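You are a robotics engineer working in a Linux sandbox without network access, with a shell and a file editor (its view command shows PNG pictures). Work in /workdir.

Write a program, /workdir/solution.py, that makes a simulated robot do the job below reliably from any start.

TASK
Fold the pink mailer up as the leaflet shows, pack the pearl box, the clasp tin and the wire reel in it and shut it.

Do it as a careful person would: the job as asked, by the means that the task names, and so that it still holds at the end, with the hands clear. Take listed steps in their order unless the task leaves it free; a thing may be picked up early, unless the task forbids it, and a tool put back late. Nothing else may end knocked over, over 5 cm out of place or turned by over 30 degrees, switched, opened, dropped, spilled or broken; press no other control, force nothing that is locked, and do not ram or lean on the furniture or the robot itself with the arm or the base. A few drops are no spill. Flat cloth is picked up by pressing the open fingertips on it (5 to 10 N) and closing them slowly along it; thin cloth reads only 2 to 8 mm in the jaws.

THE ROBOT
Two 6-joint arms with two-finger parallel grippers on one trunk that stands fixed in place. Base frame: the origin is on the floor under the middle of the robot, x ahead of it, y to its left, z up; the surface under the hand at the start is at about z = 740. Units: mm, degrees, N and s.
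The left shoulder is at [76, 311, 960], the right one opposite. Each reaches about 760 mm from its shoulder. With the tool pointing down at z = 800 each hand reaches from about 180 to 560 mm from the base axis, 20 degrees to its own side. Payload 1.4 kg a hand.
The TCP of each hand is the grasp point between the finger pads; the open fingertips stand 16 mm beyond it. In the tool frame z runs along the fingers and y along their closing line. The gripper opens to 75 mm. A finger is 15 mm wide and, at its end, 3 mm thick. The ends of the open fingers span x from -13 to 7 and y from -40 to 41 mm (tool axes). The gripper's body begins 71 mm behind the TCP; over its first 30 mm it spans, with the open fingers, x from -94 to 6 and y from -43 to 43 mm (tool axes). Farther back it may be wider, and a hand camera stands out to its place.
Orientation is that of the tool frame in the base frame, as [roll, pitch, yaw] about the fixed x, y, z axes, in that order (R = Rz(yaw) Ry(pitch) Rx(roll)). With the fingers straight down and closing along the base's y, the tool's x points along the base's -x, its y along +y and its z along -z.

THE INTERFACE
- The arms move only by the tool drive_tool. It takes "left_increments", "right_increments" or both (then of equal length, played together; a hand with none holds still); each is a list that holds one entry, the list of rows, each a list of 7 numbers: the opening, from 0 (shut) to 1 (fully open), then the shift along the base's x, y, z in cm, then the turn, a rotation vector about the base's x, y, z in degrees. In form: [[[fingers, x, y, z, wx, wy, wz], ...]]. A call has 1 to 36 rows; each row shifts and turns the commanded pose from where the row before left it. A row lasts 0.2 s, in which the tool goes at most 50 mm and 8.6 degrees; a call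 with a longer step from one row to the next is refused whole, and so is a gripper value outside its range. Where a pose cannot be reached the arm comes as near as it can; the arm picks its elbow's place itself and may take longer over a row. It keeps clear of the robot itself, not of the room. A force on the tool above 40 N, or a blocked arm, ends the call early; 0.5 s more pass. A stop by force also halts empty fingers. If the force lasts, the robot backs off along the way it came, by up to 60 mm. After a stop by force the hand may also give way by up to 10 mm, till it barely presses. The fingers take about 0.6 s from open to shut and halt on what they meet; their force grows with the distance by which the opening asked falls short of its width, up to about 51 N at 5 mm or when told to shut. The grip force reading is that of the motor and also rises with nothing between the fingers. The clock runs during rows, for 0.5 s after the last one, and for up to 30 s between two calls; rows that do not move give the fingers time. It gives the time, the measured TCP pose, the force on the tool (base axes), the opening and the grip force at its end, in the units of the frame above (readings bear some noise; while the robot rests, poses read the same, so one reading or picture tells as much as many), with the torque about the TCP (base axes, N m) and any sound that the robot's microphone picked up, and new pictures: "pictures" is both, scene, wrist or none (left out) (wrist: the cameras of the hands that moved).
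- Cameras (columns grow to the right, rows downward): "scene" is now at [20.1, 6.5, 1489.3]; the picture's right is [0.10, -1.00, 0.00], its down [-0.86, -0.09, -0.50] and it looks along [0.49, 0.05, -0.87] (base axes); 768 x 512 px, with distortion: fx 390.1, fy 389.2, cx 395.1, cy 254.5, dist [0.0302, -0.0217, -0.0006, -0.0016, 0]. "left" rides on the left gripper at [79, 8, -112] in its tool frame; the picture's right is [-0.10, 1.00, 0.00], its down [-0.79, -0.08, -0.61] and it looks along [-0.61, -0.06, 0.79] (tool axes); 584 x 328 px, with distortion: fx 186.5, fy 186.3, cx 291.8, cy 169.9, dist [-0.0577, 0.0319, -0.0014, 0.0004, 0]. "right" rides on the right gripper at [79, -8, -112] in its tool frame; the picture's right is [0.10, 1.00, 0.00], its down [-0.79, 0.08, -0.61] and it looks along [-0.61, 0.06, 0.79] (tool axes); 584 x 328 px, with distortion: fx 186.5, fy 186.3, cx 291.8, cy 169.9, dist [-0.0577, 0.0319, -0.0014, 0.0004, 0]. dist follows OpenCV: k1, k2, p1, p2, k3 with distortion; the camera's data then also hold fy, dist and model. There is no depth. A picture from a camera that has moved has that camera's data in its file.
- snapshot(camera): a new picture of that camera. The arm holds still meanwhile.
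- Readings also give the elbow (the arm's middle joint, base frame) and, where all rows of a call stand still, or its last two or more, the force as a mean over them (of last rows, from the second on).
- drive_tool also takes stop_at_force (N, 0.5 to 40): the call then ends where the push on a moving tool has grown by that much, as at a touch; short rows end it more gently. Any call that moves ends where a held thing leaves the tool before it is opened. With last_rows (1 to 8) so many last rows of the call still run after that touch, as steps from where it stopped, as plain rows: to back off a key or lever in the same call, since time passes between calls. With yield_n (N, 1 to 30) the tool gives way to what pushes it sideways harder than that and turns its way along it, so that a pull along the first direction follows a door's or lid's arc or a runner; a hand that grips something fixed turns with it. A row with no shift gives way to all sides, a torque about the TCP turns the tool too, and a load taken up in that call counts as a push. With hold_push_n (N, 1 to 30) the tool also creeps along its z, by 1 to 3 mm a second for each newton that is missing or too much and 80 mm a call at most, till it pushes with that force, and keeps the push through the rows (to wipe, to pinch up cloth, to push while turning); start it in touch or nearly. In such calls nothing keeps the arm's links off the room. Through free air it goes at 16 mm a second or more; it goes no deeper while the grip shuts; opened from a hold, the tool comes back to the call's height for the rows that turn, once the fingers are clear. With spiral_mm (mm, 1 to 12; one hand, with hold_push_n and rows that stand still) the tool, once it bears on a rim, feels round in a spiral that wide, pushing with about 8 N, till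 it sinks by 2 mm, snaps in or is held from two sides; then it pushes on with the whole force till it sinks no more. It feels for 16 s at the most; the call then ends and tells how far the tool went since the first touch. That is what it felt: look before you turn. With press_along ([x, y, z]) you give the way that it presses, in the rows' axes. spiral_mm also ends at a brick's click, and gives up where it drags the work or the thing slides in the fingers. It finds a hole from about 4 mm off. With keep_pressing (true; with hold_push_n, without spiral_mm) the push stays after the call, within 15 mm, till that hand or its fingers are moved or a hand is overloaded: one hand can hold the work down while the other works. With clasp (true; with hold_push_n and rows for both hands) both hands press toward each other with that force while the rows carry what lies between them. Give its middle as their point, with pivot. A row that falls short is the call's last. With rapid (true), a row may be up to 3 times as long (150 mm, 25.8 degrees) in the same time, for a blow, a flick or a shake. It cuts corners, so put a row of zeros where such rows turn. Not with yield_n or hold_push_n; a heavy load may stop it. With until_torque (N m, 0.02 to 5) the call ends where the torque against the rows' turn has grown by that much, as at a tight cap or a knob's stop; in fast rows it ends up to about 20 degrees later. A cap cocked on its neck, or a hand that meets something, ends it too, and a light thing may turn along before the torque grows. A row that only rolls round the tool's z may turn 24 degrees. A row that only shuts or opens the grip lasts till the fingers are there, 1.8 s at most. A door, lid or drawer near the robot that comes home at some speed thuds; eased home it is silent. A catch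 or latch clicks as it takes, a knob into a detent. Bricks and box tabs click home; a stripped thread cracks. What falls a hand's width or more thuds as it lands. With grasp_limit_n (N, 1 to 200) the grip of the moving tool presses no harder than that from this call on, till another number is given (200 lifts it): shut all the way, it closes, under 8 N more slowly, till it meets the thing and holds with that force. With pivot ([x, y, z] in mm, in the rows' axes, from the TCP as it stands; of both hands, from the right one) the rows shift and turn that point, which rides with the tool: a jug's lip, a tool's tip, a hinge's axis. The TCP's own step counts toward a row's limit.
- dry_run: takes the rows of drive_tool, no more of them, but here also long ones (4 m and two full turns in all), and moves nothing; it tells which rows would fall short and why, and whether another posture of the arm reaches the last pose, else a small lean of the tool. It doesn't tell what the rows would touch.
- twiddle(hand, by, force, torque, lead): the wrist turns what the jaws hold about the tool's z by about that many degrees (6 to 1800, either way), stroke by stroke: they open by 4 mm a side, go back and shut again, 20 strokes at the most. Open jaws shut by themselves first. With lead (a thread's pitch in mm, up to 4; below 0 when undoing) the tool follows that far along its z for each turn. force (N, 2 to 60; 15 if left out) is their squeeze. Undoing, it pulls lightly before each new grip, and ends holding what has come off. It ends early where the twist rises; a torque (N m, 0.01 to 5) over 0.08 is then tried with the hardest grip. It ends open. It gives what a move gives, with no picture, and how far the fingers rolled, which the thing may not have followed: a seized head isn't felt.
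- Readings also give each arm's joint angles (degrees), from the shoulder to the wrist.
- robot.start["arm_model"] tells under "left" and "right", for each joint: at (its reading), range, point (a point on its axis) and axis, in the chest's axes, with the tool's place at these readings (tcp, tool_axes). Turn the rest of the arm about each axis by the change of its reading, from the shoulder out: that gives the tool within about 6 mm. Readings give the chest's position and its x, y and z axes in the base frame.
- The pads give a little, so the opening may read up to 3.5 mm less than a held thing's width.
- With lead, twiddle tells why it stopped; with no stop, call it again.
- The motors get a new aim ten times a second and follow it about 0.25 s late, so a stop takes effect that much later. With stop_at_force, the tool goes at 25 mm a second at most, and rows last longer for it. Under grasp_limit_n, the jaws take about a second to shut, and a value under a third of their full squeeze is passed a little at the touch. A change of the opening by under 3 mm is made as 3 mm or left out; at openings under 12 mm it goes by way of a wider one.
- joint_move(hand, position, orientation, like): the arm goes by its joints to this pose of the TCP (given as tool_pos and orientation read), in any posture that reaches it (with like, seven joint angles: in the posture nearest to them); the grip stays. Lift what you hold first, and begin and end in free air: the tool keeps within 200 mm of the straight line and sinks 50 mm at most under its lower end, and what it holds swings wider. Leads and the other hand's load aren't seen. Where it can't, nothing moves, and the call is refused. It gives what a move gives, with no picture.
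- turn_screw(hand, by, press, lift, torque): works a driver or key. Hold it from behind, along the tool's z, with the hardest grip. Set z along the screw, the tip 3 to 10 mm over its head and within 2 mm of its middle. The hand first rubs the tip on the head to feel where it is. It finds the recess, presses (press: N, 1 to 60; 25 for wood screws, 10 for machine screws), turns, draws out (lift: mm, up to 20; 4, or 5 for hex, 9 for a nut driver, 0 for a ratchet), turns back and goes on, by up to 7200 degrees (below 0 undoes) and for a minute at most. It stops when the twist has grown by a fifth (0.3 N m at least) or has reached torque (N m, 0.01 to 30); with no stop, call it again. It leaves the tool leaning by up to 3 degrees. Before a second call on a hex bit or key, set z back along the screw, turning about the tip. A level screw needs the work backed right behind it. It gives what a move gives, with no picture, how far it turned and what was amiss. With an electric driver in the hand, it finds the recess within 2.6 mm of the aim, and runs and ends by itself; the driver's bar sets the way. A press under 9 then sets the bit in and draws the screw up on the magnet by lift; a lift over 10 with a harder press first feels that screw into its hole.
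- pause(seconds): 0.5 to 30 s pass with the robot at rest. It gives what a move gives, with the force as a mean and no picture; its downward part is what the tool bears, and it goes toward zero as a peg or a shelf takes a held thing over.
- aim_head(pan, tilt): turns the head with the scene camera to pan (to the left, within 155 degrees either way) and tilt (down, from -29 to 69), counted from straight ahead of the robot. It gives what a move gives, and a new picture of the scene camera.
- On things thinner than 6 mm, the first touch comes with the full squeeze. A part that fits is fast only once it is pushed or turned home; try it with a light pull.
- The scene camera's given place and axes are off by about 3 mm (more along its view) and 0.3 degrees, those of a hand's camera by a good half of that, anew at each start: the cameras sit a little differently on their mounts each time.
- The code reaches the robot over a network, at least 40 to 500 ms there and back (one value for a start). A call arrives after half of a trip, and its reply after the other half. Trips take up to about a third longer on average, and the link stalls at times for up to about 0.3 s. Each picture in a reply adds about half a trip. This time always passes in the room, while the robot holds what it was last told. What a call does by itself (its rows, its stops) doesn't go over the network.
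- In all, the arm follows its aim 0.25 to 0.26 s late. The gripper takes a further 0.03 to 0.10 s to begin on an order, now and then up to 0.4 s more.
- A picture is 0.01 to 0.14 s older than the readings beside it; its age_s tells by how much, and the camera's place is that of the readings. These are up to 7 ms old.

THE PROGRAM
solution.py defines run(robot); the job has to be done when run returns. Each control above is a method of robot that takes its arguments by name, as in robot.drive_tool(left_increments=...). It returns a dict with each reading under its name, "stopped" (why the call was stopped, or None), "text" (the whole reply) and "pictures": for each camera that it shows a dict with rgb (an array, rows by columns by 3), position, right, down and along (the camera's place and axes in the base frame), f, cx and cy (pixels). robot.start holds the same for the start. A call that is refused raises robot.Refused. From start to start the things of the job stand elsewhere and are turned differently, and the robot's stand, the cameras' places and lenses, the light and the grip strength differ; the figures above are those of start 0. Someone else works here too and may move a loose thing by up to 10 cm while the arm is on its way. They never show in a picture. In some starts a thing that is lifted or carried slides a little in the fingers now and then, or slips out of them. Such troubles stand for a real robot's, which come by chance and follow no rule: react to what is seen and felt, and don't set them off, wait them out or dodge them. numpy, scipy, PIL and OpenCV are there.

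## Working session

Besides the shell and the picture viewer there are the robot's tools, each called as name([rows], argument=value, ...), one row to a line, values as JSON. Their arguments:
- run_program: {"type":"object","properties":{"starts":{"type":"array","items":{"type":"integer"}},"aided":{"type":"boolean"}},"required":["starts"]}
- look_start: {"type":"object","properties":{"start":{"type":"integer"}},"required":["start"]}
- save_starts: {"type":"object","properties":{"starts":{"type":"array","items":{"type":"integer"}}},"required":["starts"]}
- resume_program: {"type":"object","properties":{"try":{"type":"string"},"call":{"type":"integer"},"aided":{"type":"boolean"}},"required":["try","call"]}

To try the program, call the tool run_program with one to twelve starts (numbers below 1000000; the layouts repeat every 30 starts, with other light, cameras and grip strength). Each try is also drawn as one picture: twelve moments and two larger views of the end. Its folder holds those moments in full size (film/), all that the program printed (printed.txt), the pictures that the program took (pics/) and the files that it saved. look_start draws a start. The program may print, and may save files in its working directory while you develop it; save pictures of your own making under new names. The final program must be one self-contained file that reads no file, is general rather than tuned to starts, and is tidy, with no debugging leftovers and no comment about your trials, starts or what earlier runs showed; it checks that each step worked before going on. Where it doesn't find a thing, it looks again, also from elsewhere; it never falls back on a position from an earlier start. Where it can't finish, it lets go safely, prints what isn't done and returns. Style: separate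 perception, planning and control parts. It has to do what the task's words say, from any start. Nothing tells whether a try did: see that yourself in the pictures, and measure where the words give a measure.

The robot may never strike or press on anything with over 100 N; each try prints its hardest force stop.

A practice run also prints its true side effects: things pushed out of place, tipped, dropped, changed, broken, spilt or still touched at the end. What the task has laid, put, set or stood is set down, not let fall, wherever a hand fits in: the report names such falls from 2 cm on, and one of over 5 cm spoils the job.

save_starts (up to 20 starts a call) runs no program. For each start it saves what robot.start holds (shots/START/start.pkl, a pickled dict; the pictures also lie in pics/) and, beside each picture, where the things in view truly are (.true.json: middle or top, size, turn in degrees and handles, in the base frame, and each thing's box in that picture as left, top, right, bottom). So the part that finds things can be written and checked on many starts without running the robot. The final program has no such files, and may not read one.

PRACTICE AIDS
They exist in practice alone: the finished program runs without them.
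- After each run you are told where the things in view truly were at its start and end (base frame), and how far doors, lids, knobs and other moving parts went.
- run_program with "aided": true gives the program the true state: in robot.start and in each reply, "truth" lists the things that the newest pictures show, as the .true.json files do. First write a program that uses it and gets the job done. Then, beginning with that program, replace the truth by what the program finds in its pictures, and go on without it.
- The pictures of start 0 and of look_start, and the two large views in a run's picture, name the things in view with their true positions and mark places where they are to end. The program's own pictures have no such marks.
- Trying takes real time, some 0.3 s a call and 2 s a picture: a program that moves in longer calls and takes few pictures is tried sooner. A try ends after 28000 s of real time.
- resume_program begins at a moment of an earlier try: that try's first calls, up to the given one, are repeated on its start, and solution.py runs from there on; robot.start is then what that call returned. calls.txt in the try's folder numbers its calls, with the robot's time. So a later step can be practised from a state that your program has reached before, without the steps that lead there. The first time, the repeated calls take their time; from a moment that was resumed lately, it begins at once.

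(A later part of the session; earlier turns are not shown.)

```bash
cd /workdir; sed -n 1,330p dev/steps.py
```

```text
STARTS= {8: [394.0, -21.0], 27: [449.0, -20.0], 15: [456.0, -76.0]}
def slant(h,azimuth,elevation,roll=0):
    s=SIGN[h]; z=vec(-s*sin(azimuth)*cos(elevation),cos(azimuth)*cos(elevation),-sin(elevation))
    side=vec(-s*cos(azimuth),-sin(azimuth),0); below=vec(s*sin(azimuth)*sin(elevation),-cos(azimuth)*sin(elevation),-cos(elevation))
    return tool_axes(z,below*cos(roll)+side*sin(roll))
def pressing(R,press,most=0.2):
    z=R[:,2]; hor=vec(z[0],z[1],0)/max(-z[2],0.1); n=np.linalg.norm(hor)
    return press*(hor*min(1,most/max(n,1e-6))-EZ)
def G(p,R,gap=0,force=(0,0,0),contact=(0,0,0)): return Goal(Pose(vec(*p),R),gap,vec(*force),vec(*contact))
def pinch_lift(x,h,edge,out,length,R0,upto=42,press=17,grip=8,off=0,tilt=3,wait=3,trace=False):
    gap=min(75,length+off+8); mid=edge-out*(length+off-gap/2); axis=np.cross(out,EZ)
    P=Pose(mid,R0).turned(axis*-tilt,mid)
    s=np.sign(P.R[:,1]@-out); B=vec(0,s*gap/2,0)
    x.travel(**{h:Goal(P.shifted(EZ*60),gap)})
    x.move(**{h:Goal(P.shifted(EZ*7),gap)}); x.m.settle(h)
    x.move(**{h:[Goal(P,gap,contact=B),Goal(P,gap,pressing(P.R,press,0.15),B*0.6)]},speed=60,keep_trim=True)
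    x.m.set_gap({h:0},limit=grip)
    g=x.m[h].gap; P=Pose(x.tip(h).p,P.R); B=vec(0,s*(g/2+2),0); piv=P.apply(B)
    def at(a,f): Q=P.turned(axis*a,piv); return Goal(Q,0,pressing(Q.R,f,0.15),B)
    if trace:
        x.see(h); x.show('shut',h)
        for a in np.linspace(0,upto,6)[1:]: x.move(**{h:at(a,press)},keep_trim=True,speed=70,pictures='wrist'); x.show(f'{a:.0f}',h)
        x.spy.pause(seconds=wait)
    else: x.move(**{h:[at(a,press) for a in np.linspace(0,upto,6)[1:]]},keep_trim=True,speed=70,rest=wait*5)
    print('pinch',g,x.m[h].gap,x.m[h].force)
    gap=min(75,x.m[h].gap+12); a=upto*0.7; Q=P.turned(axis*a,piv)
    x.move(**{h:[at(a,4),Goal(Q.shifted(EZ*2),gap),Goal(Q.shifted(EZ*5),gap),Goal(Q.shifted(-Q.R[:,2]*30+EZ*10),gap),Goal(Pose(mid+EZ*75,R0),gap)]},keep_trim=True,speed=80)
def hold(x,h,at,R,press=16,gap=0,up=90):
    P=Pose(vec(*at,3),R)
    x.travel(**{h:Goal(P.shifted(-R[:,2]*up+EZ*30),gap)}); x.move(**{h:[Goal(P.shifted(-R[:,2]*up*0.3+EZ*6),gap),Goal(P.shifted(EZ*6),gap)]}); x.m.settle(h,tolerance=2)
    x.move(**{h:[Goal(P.shifted(-EZ),gap),Goal(P,gap,pressing(R,press,0.1))]},speed=80,keep_trim=True); x.show('hold',h)
def unhold(x,h,up=90):
    P=x.tip(h); g=x.goal(h).gap; x.move(**{h:[Goal(P,g),Goal(P.shifted(EZ*8),g),Goal(P.shifted(-P.R[:,2]*up+EZ*30),g)]},speed=100)
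def behind(name,ang,point,R,rest=0,lift=4.5,gap=0,lean=0):
    pan=PANELS[name]; P=Mailer(None).folded(ang).placements()[name]; a=ang[name]
    width=np.ptp(pan.outline@pan.axis); r=(vec(*point,0)-pan.crease)@pan.outward
    f=0.026*width*max(0,a-max(rest,0.52*a))/r
    return Goal(Pose(P.apply(vec(*point,-lift)),R),gap,P.R[:,2]*f+P.R@pan.outward*f*np.tan(np.radians(lean)))
def edge_goal(name,ang,point,R,radial,extra=0,gap=0,shift=(0,0,0),rest=0,low=1.0):
    pan=PANELS[name]; P=Mailer(None).folded(ang).placements()[name]; a=ang[name]
    width=np.ptp(pan.outline@pan.axis); r=(vec(*point,0)-pan.crease)@pan.outward
    f=0.026*width*max(0,a-max(rest,0.45*a))/r+extra
    return Goal(Pose(P.apply(vec(*point,-low))+vec(*shift),R),gap,P.R[:,2]*f-P.R@pan.outward*radial)
def ratchet(x,h,edge,out,length,R0,stages=((7,3),(13,2),(22,1),(42,3)),press=17,grip=8,off=0,tilt=3,trace=False):
    gap=min(75,length+off+8); mid=edge-out*(length+off-gap/2); axis=np.cross(out,EZ)
    P=Pose(mid,R0).turned(axis*-tilt,mid)
    s=np.sign(P.R[:,1]@-out); B=vec(0,s*gap/2,0)
    x.travel(**{h:Goal(P.shifted(EZ*60),gap)})
    x.move(**{h:Goal(P.shifted(EZ*7),gap)}); x.m.settle(h)
    x.move(**{h:[Goal(P,gap,contact=B),Goal(P,gap,pressing(P.R,press,0.15),B*0.6)]},speed=60,keep_trim=True)
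    piv=Pose(x.tip(h).p,P.R).apply(B); piv[2]=2
    def at(a,f,g,share=1):
        Q=Pose(piv,turn(axis*a)@P.R); b=vec(0,s*g/2,0); return Goal(Pose(Q.apply(-b),Q.R),0,pressing(Q.R,f,0.15),b*share)
    for k,(upto,wait) in enumerate(stages):
        x.move(**{h:at(0,press,length+off,0.6)},keep_trim=True,rest=5,grasp_limit_n=grip); g=x.m[h].gap+2
        if trace: x.see(h); x.show('shut',h)
        x.move(**{h:[at(a,press,g) for a in np.linspace(0,upto,4)[1:]]},keep_trim=True,speed=70,rest=wait*5)
        if trace: x.see(h); x.show(f'up {upto}',h)
        if k==len(stages)-1: break
        x.move(**{h:[replace(at(upto,press,gap),gap=gap)]},keep_trim=True,rest=2)
        x.move(**{h:[replace(at(0,press,gap,0.6),gap=gap)]},keep_trim=True,speed=70)
    gap=min(75,x.m[h].gap+12); a=upto*0.7; Q=at(a,4,g).pose
    x.move(**{h:[at(a,4,g),Goal(Q.shifted(EZ*2),gap),Goal(Q.shifted(EZ*5),gap),Goal(Q.shifted(-Q.R[:,2]*30+EZ*10),gap),Goal(Pose(mid+EZ*75,R0),gap)]},keep_trim=True,speed=80)
def pinch2(x,h,edge,out,length,R0,angles,press=17,grip=8,off=0,tilt=3,inward=3,wait=3,trace=False):
    gap=min(75,length+off+8); mid=edge-out*(length+off-gap/2); axis=np.cross(out,EZ)
    P=Pose(mid,R0).turned(axis*-tilt,mid)
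    s=np.sign(P.R[:,1]@-out); B=vec(0,s*gap/2,0); side=pressing(R0,press,0.15)
    x.travel(**{h:Goal(P.shifted(EZ*60),gap)})
    x.move(**{h:Goal(P.shifted(EZ*7),gap)}); x.m.settle(h)
    x.move(**{h:[Goal(P,gap,contact=B),Goal(P,gap,side,B*0.6)]},speed=60,keep_trim=True)
    piv=Pose(x.tip(h).p,P.R).apply(B); piv[2]=2
    def at(a,f,g,share=1):
        Q=Pose(piv,turn(axis*a)@P.R); b=vec(0,s*g/2,0); return Goal(Pose(Q.apply(-b),Q.R),0,(side-out*inward)*f/press,b*share)
    x.move(**{h:at(0,press,length+off,0.6)},keep_trim=True,rest=5,grasp_limit_n=grip); g=x.m[h].gap+2
    if trace:
        x.see(h); x.show('shut',h)
        for a in angles:
            x.move(**{h:at(a,press,g)},keep_trim=True,speed=70,pictures='wrist'); x.show(f'{a:.0f} grip {x.spy.log[-1]["r"][h+"_gripper_force"]}',h)
            if x.m[h].gap<g-15: break
        x.spy.pause(seconds=wait)
    else: x.move(**{h:[at(a,press,g) for a in angles]},keep_trim=True,speed=70,rest=wait*5)
    print('pinch',g-2,x.m[h].gap,x.m[h].force)
    gap=min(75,x.m[h].gap+12); a=angles[-1]*0.7; Q=at(a,4,g).pose
    x.move(**{h:[at(a,4,g),Goal(Q.shifted(EZ*2),gap),Goal(Q.shifted(EZ*5),gap),Goal(Q.shifted(-Q.R[:,2]*30+EZ*10),gap),Goal(Pose(mid+EZ*75,R0),gap)]},keep_trim=True,speed=80)
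def front_goal(a,X0=35,rest=20,aim=(0,25)):
    W='front wall'; e=np.interp(a,(20,90,150),(76,72,62)); R=tool_axes(vec(-0.15,cos(e),-sin(e)),EX)
    P=Mailer(None).folded({W:a}).placements()[W]; M=4.94*max(0,a-max(rest,0.6*(a-12)))
    if a<80:
        edge=P.apply(vec(X0,-119.5,-1.5)); p=edge+R[:,2]*16-EY*5.5; F=EY*M/(63*sin(a)); c=(0,0,-16)
    else:
        p=P.apply(vec(X0,-104,-4.5)); F=P.R[:,2]*M/47.5; c=(0,0,0)
    F=F+EX*F[1]*(aim[0]-X0)/max(aim[1]-p[1],80)
    return G(p,R,0,F,c)
def front_wall(x,top=152,trace=True):
    h=RIGHT
    hold(x,LEFT,(0,25),slant(LEFT,100,60,90))
    g=front_goal(20); s=Goal(g.pose.shifted(-EY*14+EZ*0))
    x.travel(right=Goal(s.pose.shifted(EZ*70))); x.move(right=s); x.m.settle(h,tolerance=2)
    for seq in ((20,30,45),(60,75,90),(105,120,135),(145,top)):
        x.move(right=[front_goal(a) for a in seq],speed=70)
        if trace: x.see(); x.show(f'{seq[-1]}',h)
    x.m.settle(h); x.spy.pause(seconds=8); x.see(); x.show('held',h,LEFT)
    g=front_goal(90,rest=90)
    x.move(right=[front_goal(a,rest=88) for a in (135,120,105,90)]+[Goal(g.pose.shifted(-EY*15)),Goal(g.pose.shifted(-EY*15+EZ*60))],speed=80); x.see(); x.show('off',h)
    unhold(x,LEFT)
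def back_goal(a,rest=0,Xs=None,lean=0):
    T=(0,15,30,40,50,62,90,102,120,135,150)
    X=np.interp(a,T,(104,102,99,92,84,80,76,74,72,70,70)) if Xs is None else Xs
    Y=np.interp(a,T,(92,93,94,94,95,96,99,100,102,104,104))
    az=np.interp(a,T,(86,85,82,84,84,88,95,98,106,110,110)); el=np.interp(a,T,(36,35,30,25,22,19,18,22,30,38,42))
    g=behind('back wall',{'back wall':a},(X,Y),slant(RIGHT,az,el,90),rest=rest,lean=-lean)
    g.force=g.force+Mailer(None).folded({'back wall':a}).placements()['back wall'].R[:,2]*25*cos(a)/40
    return g
def back_wall1(x,trace=True):
    h=RIGHT
    hold(x,LEFT,(15,-12),slant(LEFT,50,70,-40))
    R=slant(h,86,36,90)
    x.travel(right=G((180,92,70),R)); x.move(right=G((156,92,8),R)); x.m.settle(h)
    x.move(right=[G((140,92,8),R),G((120,92,8),R,0,(-0.5,0,0.7)),G((106,92,9),R,0,(-0.5,0,1.2))],speed=40,keep_trim=True)
    if trace: x.see(); x.show('under',h)
    for seq in ((15,30),(40,50),(62,75),(90,102)):
        x.move(right=[back_goal(a) for a in seq],speed=70)
        if trace: x.see(); x.show(f'{seq[-1]}',h)
    x.spy.pause(seconds=4)
    g=back_goal(50,60,80)
    x.move(right=[back_goal(a,60) for a in (90,75,62)]+[g,Goal(g.pose.shifted(EX*90+EZ*15))],speed=80); x.see(); x.show('off',h)
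    unhold(x,LEFT)
def back_wall2(x,top=152,trace=True):
    h=RIGHT
    hold(x,LEFT,(-160,-15),slant(LEFT,90,45,0),gap=70)
    g=back_goal(48,60,80)
    x.travel(right=Goal(g.pose.shifted(EX*90+EZ*15))); x.move(right=g); x.m.settle(h,tolerance=2)
    for seq in ((62,75,90),(102,112,122),(135,145,top)):
        x.move(right=[back_goal(a,58,lean=22) for a in seq],speed=70)
        if trace: x.see(); x.show(f'{seq[-1]}',h)
    x.m.settle(h); x.spy.pause(seconds=8); x.see(); x.show('held',h,LEFT)
    g=back_goal(75,88)
    x.move(right=[back_goal(a,88,lean=22) for a in (135,120,105,90)]+[g,Goal(g.pose.shifted(EX*100+EZ*15))],speed=80); x.see(); x.show('off',h)
    unhold(x,LEFT)
def pinch3(x,h,edge,out,length,R0,stages=((22,3),(50,4)),press=17,grip=12,off=7,tilt=3,inward=5,trace=False):
    gap=min(75,length+off+7); mid=edge-out*(length+off-gap/2); axis=np.cross(out,EZ)
    P=Pose(mid,R0).turned(axis*-tilt,mid)
    s=np.sign(P.R[:,1]@-out); B=vec(0,s*gap/2,0); side=pressing(R0,press,0.15)
    x.travel(**{h:Goal(P.shifted(EZ*60),gap)})
    def at(a,f,g,share=1,inw=1):
        Q=Pose(piv,turn(axis*a)@P.R); b=vec(0,s*g/2,0); return Goal(Pose(Q.apply(-b),Q.R),0,(side-out*inward*inw)*f/press,b*share)
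    for k,(upto,wait) in enumerate(stages):
        x.move(**{h:Goal(P.shifted(EZ*7),gap)}); x.m.settle(h)
        x.move(**{h:[Goal(P,gap,contact=B),Goal(P,gap,side,B*0.6)]},speed=60,keep_trim=True)
        piv=Pose(x.tip(h).p,P.R).apply(B); piv[2]=2
        x.move(**{h:at(0,press,length+off,0.6)},keep_trim=True,rest=7,grasp_limit_n=grip); g=x.m[h].gap+2
        piv=Pose(x.tip(h).p,P.R).apply(vec(0,s*g/2,0)); piv[2]=2
        if trace: x.see(h); x.show('shut',h)
        angles=np.linspace(0,upto,int(upto/8)+2)[1:]
        if trace:
            for a in angles:
                x.move(**{h:at(a,press,g)},keep_trim=True,speed=70,pictures='wrist'); x.show(f'{a:.0f} grip {x.spy.log[-1]["r"][h+"_gripper_force"]}',h)
                if x.m[h].gap<g-20: break
            x.spy.pause(seconds=wait)
        else: x.move(**{h:[at(a,press,g) for a in angles]},keep_trim=True,speed=70,rest=wait*5)
        print('pinch',g-2,x.m[h].gap,x.m[h].force)
        a=upto*0.6; Q=at(a,4,g).pose
        x.move(**{h:[at(a,8,g),replace(at(a,4,g,inw=0),gap=gap),Goal(Q.shifted(EZ*5),gap)]},keep_trim=True,speed=80,rest=1)
    x.move(**{h:[Goal(Q.shifted(-Q.R[:,2]*30+EZ*10),gap),Goal(Pose(mid+EZ*75,R0),gap)]},keep_trim=True,speed=80)
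def bp(r,f,X,az,el,F=0):
    return G((X,56.5+r*cos(f),1.5+r*sin(f)),slant(RIGHT,az,el,90),0,(0,-F*sin(f),F*cos(f)))
def drag(x,h,at,target,press=9,gap=75,roll=None,speed=70,el=80):
    """target: (cx,cy,yaw) world"""
    T=Pose(vec(target[0],target[1],740),turn(EZ*target[2])); M=x.M
    d=wrap(target[2]-np.degrees(np.arctan2(M.R[1,0],M.R[0,0])))
    a=M.apply(vec(*at,3)); b=T.apply(vec(*at,3))
    def g(s,f=press,dz=0):
        R=turn(EZ*d*(s-0.5))@tool_axes(-EZ,-EX); R=turn(EZ*(roll or 0))@R
        return Goal(Pose(a+(b-a)*s+EZ*dz,R),gap,-EZ*f)
    x.m.travel({h:g(0,0,70)}); x.m.move({h:[g(0,0,6)]}); x.m.settle(h,tolerance=2)
    x.m.move({h:[g(0,0,-1),g(0)]},speed=60,keep_trim=True)
    p0=x.m[h].tip
    x.m.move({h:[g(s) for s in np.linspace(0,1,6)[1:]]},speed=speed,keep_trim=True)
    p1=x.m[h].tip
    print('drag',d,'hand moved',p1.p-p0.p,turn_vector(p1.R@p0.R.T),'want',b-a,'F',x.m[h].force)
    x.m.move({h:[Goal(p1,gap),Goal(p1.shifted(EZ*10),gap),Goal(p1.shifted(EZ*70),gap)]},speed=80)
GRIPS=[vec(s*a,b,3) for s in (-1,1) for a,b in ((120,-88),(120,88),(130,0),(110,185))]
def yaw_of(M): return np.degrees(np.arctan2(M.R[1,0],M.R[0,0]))
def station(x,y,yaw): return Pose(vec(x,y,740),turn(EZ*yaw))
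def between(M,T,s,c=vec(0,50,0)):
    R=turn(EZ*s*wrap(yaw_of(T)-yaw_of(M)))@M.R
    return Pose(M.apply(c)*(1-s)+s*T.apply(c)-R@c,R)
def upright(h,p,el):
    d=unit((p-vec(60,-300*SIGN[h],0))*vec(1,1,0)); return tool_axes(d*cos(el)-EZ*sin(el),-d)
def ease(model,P):
    q=model.joints(P); pts=model.chain(q)[0]
    return min(model.margin(P),q[2]-40,(P.apply(vec(76,0,-127))[0]-180)/3,(pts[4][0]-180)/3)
def plan_shove(models,M,T,edge,skip=()):
    for share in (1,0.8,0.65,0.5,0.4,0.3,0.2):
        path=[between(M,T,s*share) for s in np.linspace(0,1,6)]; opts={h:{} for h in SIDES}
        for h in SIDES:
            for i,g in enumerate(GRIPS):
                if i in skip: continue
                pts=np.array([P.apply(g) for P in path])
                if pts[:,0].min()<max(edge+45,285): continue
                for el in (88,80,72,64):
                    R=upright(h,pts.mean(0),el)
                    if min(ease(models[h],Pose(p,R)) for p in pts)>12: opts[h][i]=(pts,R,el); break
        best=None
        for i,(a,Ra,ea) in opts[LEFT].items():
            for j,(b,Rb,eb) in opts[RIGHT].items():
                if (a[:,1]-b[:,1]).min()<170: continue
                sc=min(ea,eb)+0.1*min(np.linalg.norm(a[0]-b[0]),300)
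                if best is None or sc>best[0]: best=(sc,share,{LEFT:(a,Ra),RIGHT:(b,Rb)},(i,j,ea,eb))
        if best: return best
def shove(x,T,edge=190,press=5,mu=0.7,skip=()):
    b=plan_shove({h:x.m[h].model for h in SIDES},x.M,T,edge,skip); P=b[2]
    def G2(h,k,dz=0,f=0,drag=0):
        pts,R=P[h]; d=pts[min(k+1,5)]-pts[max(k-1,0)]
        return Goal(Pose(pts[k]+EZ*dz,R),0,f*(drag*d/max(np.linalg.norm(d),3)-EZ))
    x.m.travel({h:G2(h,0,70) for h in SIDES}); x.m.move({h:[G2(h,0,6)] for h in SIDES}); x.m.settle(*SIDES,tolerance=2)
    x.m.move({h:[G2(h,0,-1),G2(h,0,0,press),G2(h,0,0,press,mu)]+[G2(h,k,0,press,mu) for k in range(1,6)] for h in SIDES},speed=70,keep_trim=True)
    print('shove',b[1],b[3],'want',between(x.M,T,b[1]).p[:2],round(yaw_of(between(x.M,T,b[1]))),*[f'{h[0]} e{x.m[h].tip.p-x.m[h].goal.pose.p} F{x.m[h].force}' for h in SIDES])
    E={h:Pose(x.m[h].tip.p,P[h][1]) for h in SIDES}
    x.m.move({h:[Goal(E[h],0,-EZ*press),Goal(E[h].shifted(EZ*5)),Goal(E[h].shifted(EZ*70))] for h in SIDES},speed=80)

def back_wall1(x,trace=True):
    h=RIGHT
    hold(x,LEFT,(15,-12),slant(LEFT,50,70,-40))
    g=bp(133,3.3,160,70,30)
    x.travel(right=Goal(g.pose.shifted(EZ*60))); x.move(right=g); x.m.settle(h)
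    x.move(right=bp(133,3.3,122,70,30,0.3),speed=40,keep_trim=True)
    if trace: x.see(); x.show('under',h)
    for w in [(128,13,105,75,24,0.7),(105,24,84,82,20,1.5),(75,34,78,86,20,2.5),(56,45,76,88,20,3.5),(52,62,76,92,22,4.5),(50,80,74,98,30,5.2),(50,96,72,104,38,6)]:
        x.move(right=bp(*w),speed=60)
        if trace: x.see(); x.show(str(w),h)
    x.spy.pause(seconds=4)
    g=bp(52,45,76,88,25)
    x.move(right=[bp(50,80,74,98,30,2),bp(52,62,76,92,25,0.5),g,Goal(g.pose.shifted(EX*90+EZ*15))],speed=80); x.see(); x.show('off',h)
    unhold(x,LEFT)
def back_goal(a,rest=56,r=69,X=70,lean=8):
    T=(40,62,90,102,120,135,150)
    az=np.interp(a,T,(86,90,96,98,104,106,106)); el=np.interp(a,T,(21,21,23,26,32,38,42))
    n=vec(0,-sin(a),cos(a)); u=vec(0,cos(a),sin(a))
    M=4.94*max(0,a-max(rest,0.55*(a-12)))+25*cos(a)*(a>rest)+18*max(0,a-140)
    return G(vec(X,56.5,1.5)+u*r-n*4.5,slant(RIGHT,az,el,90),0,(n-u*np.tan(np.radians(lean)))*M/r)
def back_wall2(x,top=150,trace=True):
    h=RIGHT
    hold(x,LEFT,(-152,-12),slant(LEFT,90,43,0),gap=70)
    g=back_goal(40)
    x.travel(right=Goal(g.pose.shifted(EX*100+EZ*15))); x.move(right=g); x.m.settle(h,tolerance=2)
    for seq in ((62,75,90),(102,112,122),(135,143,top)):
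        x.move(right=[back_goal(a) for a in seq],speed=50)
        if trace: x.see(); x.show(f'{seq[-1]}',h)
    x.m.settle(h); x.spy.pause(seconds=8); x.see(); x.show('held',h,LEFT)
    g=back_goal(75,88)
    x.move(right=[back_goal(a,88) for a in (135,120,105,90)]+[g,Goal(g.pose.shifted(EX*100+EZ*15))],speed=80); x.see(); x.show('off',h)
    unhold(x,LEFT)
def hold_path(x,h,way,R,press=16,gap=0):
    P=Pose(vec(*way[-1],3),R)
    x.travel(**{h:Goal(Pose(vec(*way[0]),R),gap)}); x.move(**{h:[Goal(Pose(vec(*p),R),gap) for p in way[1:-1]]+[Goal(P.shifted(EZ*6),gap)]}); x.m.settle(h,tolerance=2)
    x.move(**{h:[Goal(P.shifted(-EZ),gap),Goal(P,gap,pressing(R,press,0.1))]},speed=80,keep_trim=True); x.show('hold',h)
def unhold_path(x,h,way):
    P=x.tip(h); g=x.goal(h).gap; x.move(**{h:[Goal(P,g),Goal(P.shifted(EZ*8),g)]+[Goal(Pose(vec(*p),P.R),g) for p in way[-2::-1]]},speed=100)
def back_wall(x,top=150,trace=True):
    h=RIGHT; way=[(0,-14,80),(0,-14)]
    hold_path(x,LEFT,way,slant(LEFT,0,35,-90),press=15)
    g=bp(133,3.3,160,70,30)
    x.travel(right=Goal(g.pose.shifted(EZ*60))); x.move(right=g); x.m.settle(h)
    x.move(right=bp(133,3.3,122,70,30,0.3),speed=40,keep_trim=True)
    if trace: x.see(); x.show('under',h)
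    x.move(right=[bp(*w) for w in [(128,13,105,75,24,0.7),(105,24,84,82,20,1.5),(75,34,78,86,20,2.5),(56,45,76,88,20,3.5),(52,62,76,92,22,4.2),(50,80,74,96,26,4.5),(50,92,72,98,30,4.5)]],speed=60,rest=10)
    if trace: x.see(); x.show('first',h)
    g=back_goal(32,r=54)
    x.move(right=[back_goal(a,50,r=60) for a in (80,60,45)]+[g],speed=80); x.m.settle(h,tolerance=2); x.see(); x.show('off',h)
    for seq in ((50,62,75,90),(102,112,122),(135,143,top)):
        x.move(right=[back_goal(a,48,r=54) for a in seq],speed=60)
        if trace: x.see(); x.show(f'{seq[-1]}',h)
    x.m.settle(h); x.spy.pause(seconds=8); x.see(); x.show('held',h,LEFT)
    g=back_goal(75,88,r=54)
    x.move(right=[back_goal(a,88,r=54) for a in (135,120,105,90)]+[g,Goal(g.pose.shifted(EX*100+EZ*15))],speed=80); x.see(); x.show('off',h)
    unhold_path(x,LEFT,way)
def front_goal(a,X0=45,rest=20,aim=(-15,18)):
    W='front wall'; e=np.interp(a,(20,90,150),(76,64,46)); R=tool_axes(vec(-0.15,cos(e),-sin(e)),EX)
    P=Mailer(None).folded({W:a}).placements()[W]; M=4.94*max(0,a-max(rest,0.6*(a-12)))+18*max(0,a-140)
    if a<80:
        edge=P.apply(vec(X0,-119.5,-1.5)); p=edge+R[:,2]*16-EY*5.5; F=EY*M/(63*sin(a)); c=(0,0,-16)
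    else:
        p=P.apply(vec(X0,-106,-4.5)); F=P.R[:,2]*M/49.5; c=(0,0,0)
    F=F+EX*F[1]*(aim[0]-X0)/max(aim[1]-p[1],80)*0.5
    return G(p,R,0,F,c)
def front_wall(x,top=150,trace=True):
    h=RIGHT; way=[(-60,-20,110),(-15,-5,20),(-15,18)]
    hold_path(x,LEFT,way,slant(LEFT,82,55,0))
    g=front_goal(18); s=Goal(g.pose.shifted(-EY*14+EZ*0))
    x.travel(right=Goal(s.pose.shifted(EZ*70))); x.move(right=s); x.m.settle(h,tolerance=2)
    for seq in ((20,30,45),(60,75,90),(105,120,135),(143,top)):
        x.move(right=[front_goal(a) for a in seq],speed=70)
        if trace: x.see(); x.show(f'{seq[-1]}',h)
    x.m.settle(h); x.spy.pause(seconds=8); x.see(); x.show('held',h,LEFT)
    g=front_goal(90,rest=90)
    x.move(right=[front_goal(a,rest=88) for a in (135,120,105,90)]+[Goal(g.pose.shifted(-EY*15)),Goal(g.pose.shifted(-EY*15+EZ*60))],speed=80); x.see(); x.show('off',h)
    park(x,RIGHT); unhold_path(x,LEFT,[(-60,0,110),(-15,5,20),(-15,18)])
LIFT=[(133,10,108,70,27,0.5),(133,20,108,72,20,0.8),(133,20,106,74,11,0.8),(125,20,72,76,11,0.9),(100,28,70,80,13,1.4),(76,38,70,84,16,2.3),(56,52,70,87,19,3.4),(54,70,70,92,22,4),(54,88,70,96,25,4.3)]
def back_wall1(x,trace=True):
    h=RIGHT; way=[(10,-25,80),(10,-10)]
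    hold_path(x,LEFT,way,slant(LEFT,25,58,-70),press=15)
    g=bp(133,3.3,160,70,30)
    x.travel(right=Goal(g.pose.shifted(EZ*60))); x.move(right=g); x.m.settle(h)
    x.move(right=bp(133,3.3,108,70,30,0.3),speed=40,keep_trim=True)
    if trace:
        x.see(); x.show('under',h)
        for w in LIFT: x.move(right=bp(*w),speed=60); x.see(); x.show(str(w),h)
        x.spy.pause(seconds=3)
    else: x.move(right=[bp(*w) for w in LIFT],speed=60,rest=15)
    g=bp(54,32,72,86,21)
    x.move(right=[bp(54,70,70,92,22,1.5),bp(54,50,70,88,20,0),g,Goal(g.pose.shifted(EX*100+EZ*15))],speed=80); x.see(); x.show('off',h)
    unhold_path(x,LEFT,way)
def back_wall2(x,rest,top=150,trace=True):
    h=RIGHT; way=[(0,-14,80),(0,-14)]
    hold_path(x,LEFT,way,slant(LEFT,0,35,-90),press=15)
    g=back_goal(rest-15,r=54)
    x.travel(right=Goal(g.pose.shifted(EX*100+EZ*15))); x.move(right=g); x.m.settle(h,tolerance=2)
    for seq in ((rest,62,75,90),(102,112,122),(135,143,top)):
        x.move(right=[back_goal(a,rest,r=54) for a in seq],speed=60)
        if trace: x.see(); x.show(f'{seq[-1]}',h)
    x.m.settle(h); x.spy.pause(seconds=8); x.see(); x.show('held',h,LEFT)
    g=back_goal(75,88,r=54)
    x.move(right=[back_goal(a,88,r=54) for a in (135,120,105,90)]+[g,Goal(g.pose.shifted(EX*100+EZ*15))],speed=80); x.see(); x.show('off',h)
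    unhold_path(x,LEFT,way)

def ear_goal(h,end,b,R,rest=0,r=40,z=22,wall=88,extra=0):
    n=f'{h} {end} ear'; F=Mailer(None).folded({end+' wall':wall,n:b}).placements()[n]
    p=F.apply(vec(SIGN[h]*(95+r),END_SIGN[end]*(56.5+z),-5-extra))
    M=1.56*max(0,b-max(rest,0.6*(b-6)))
```

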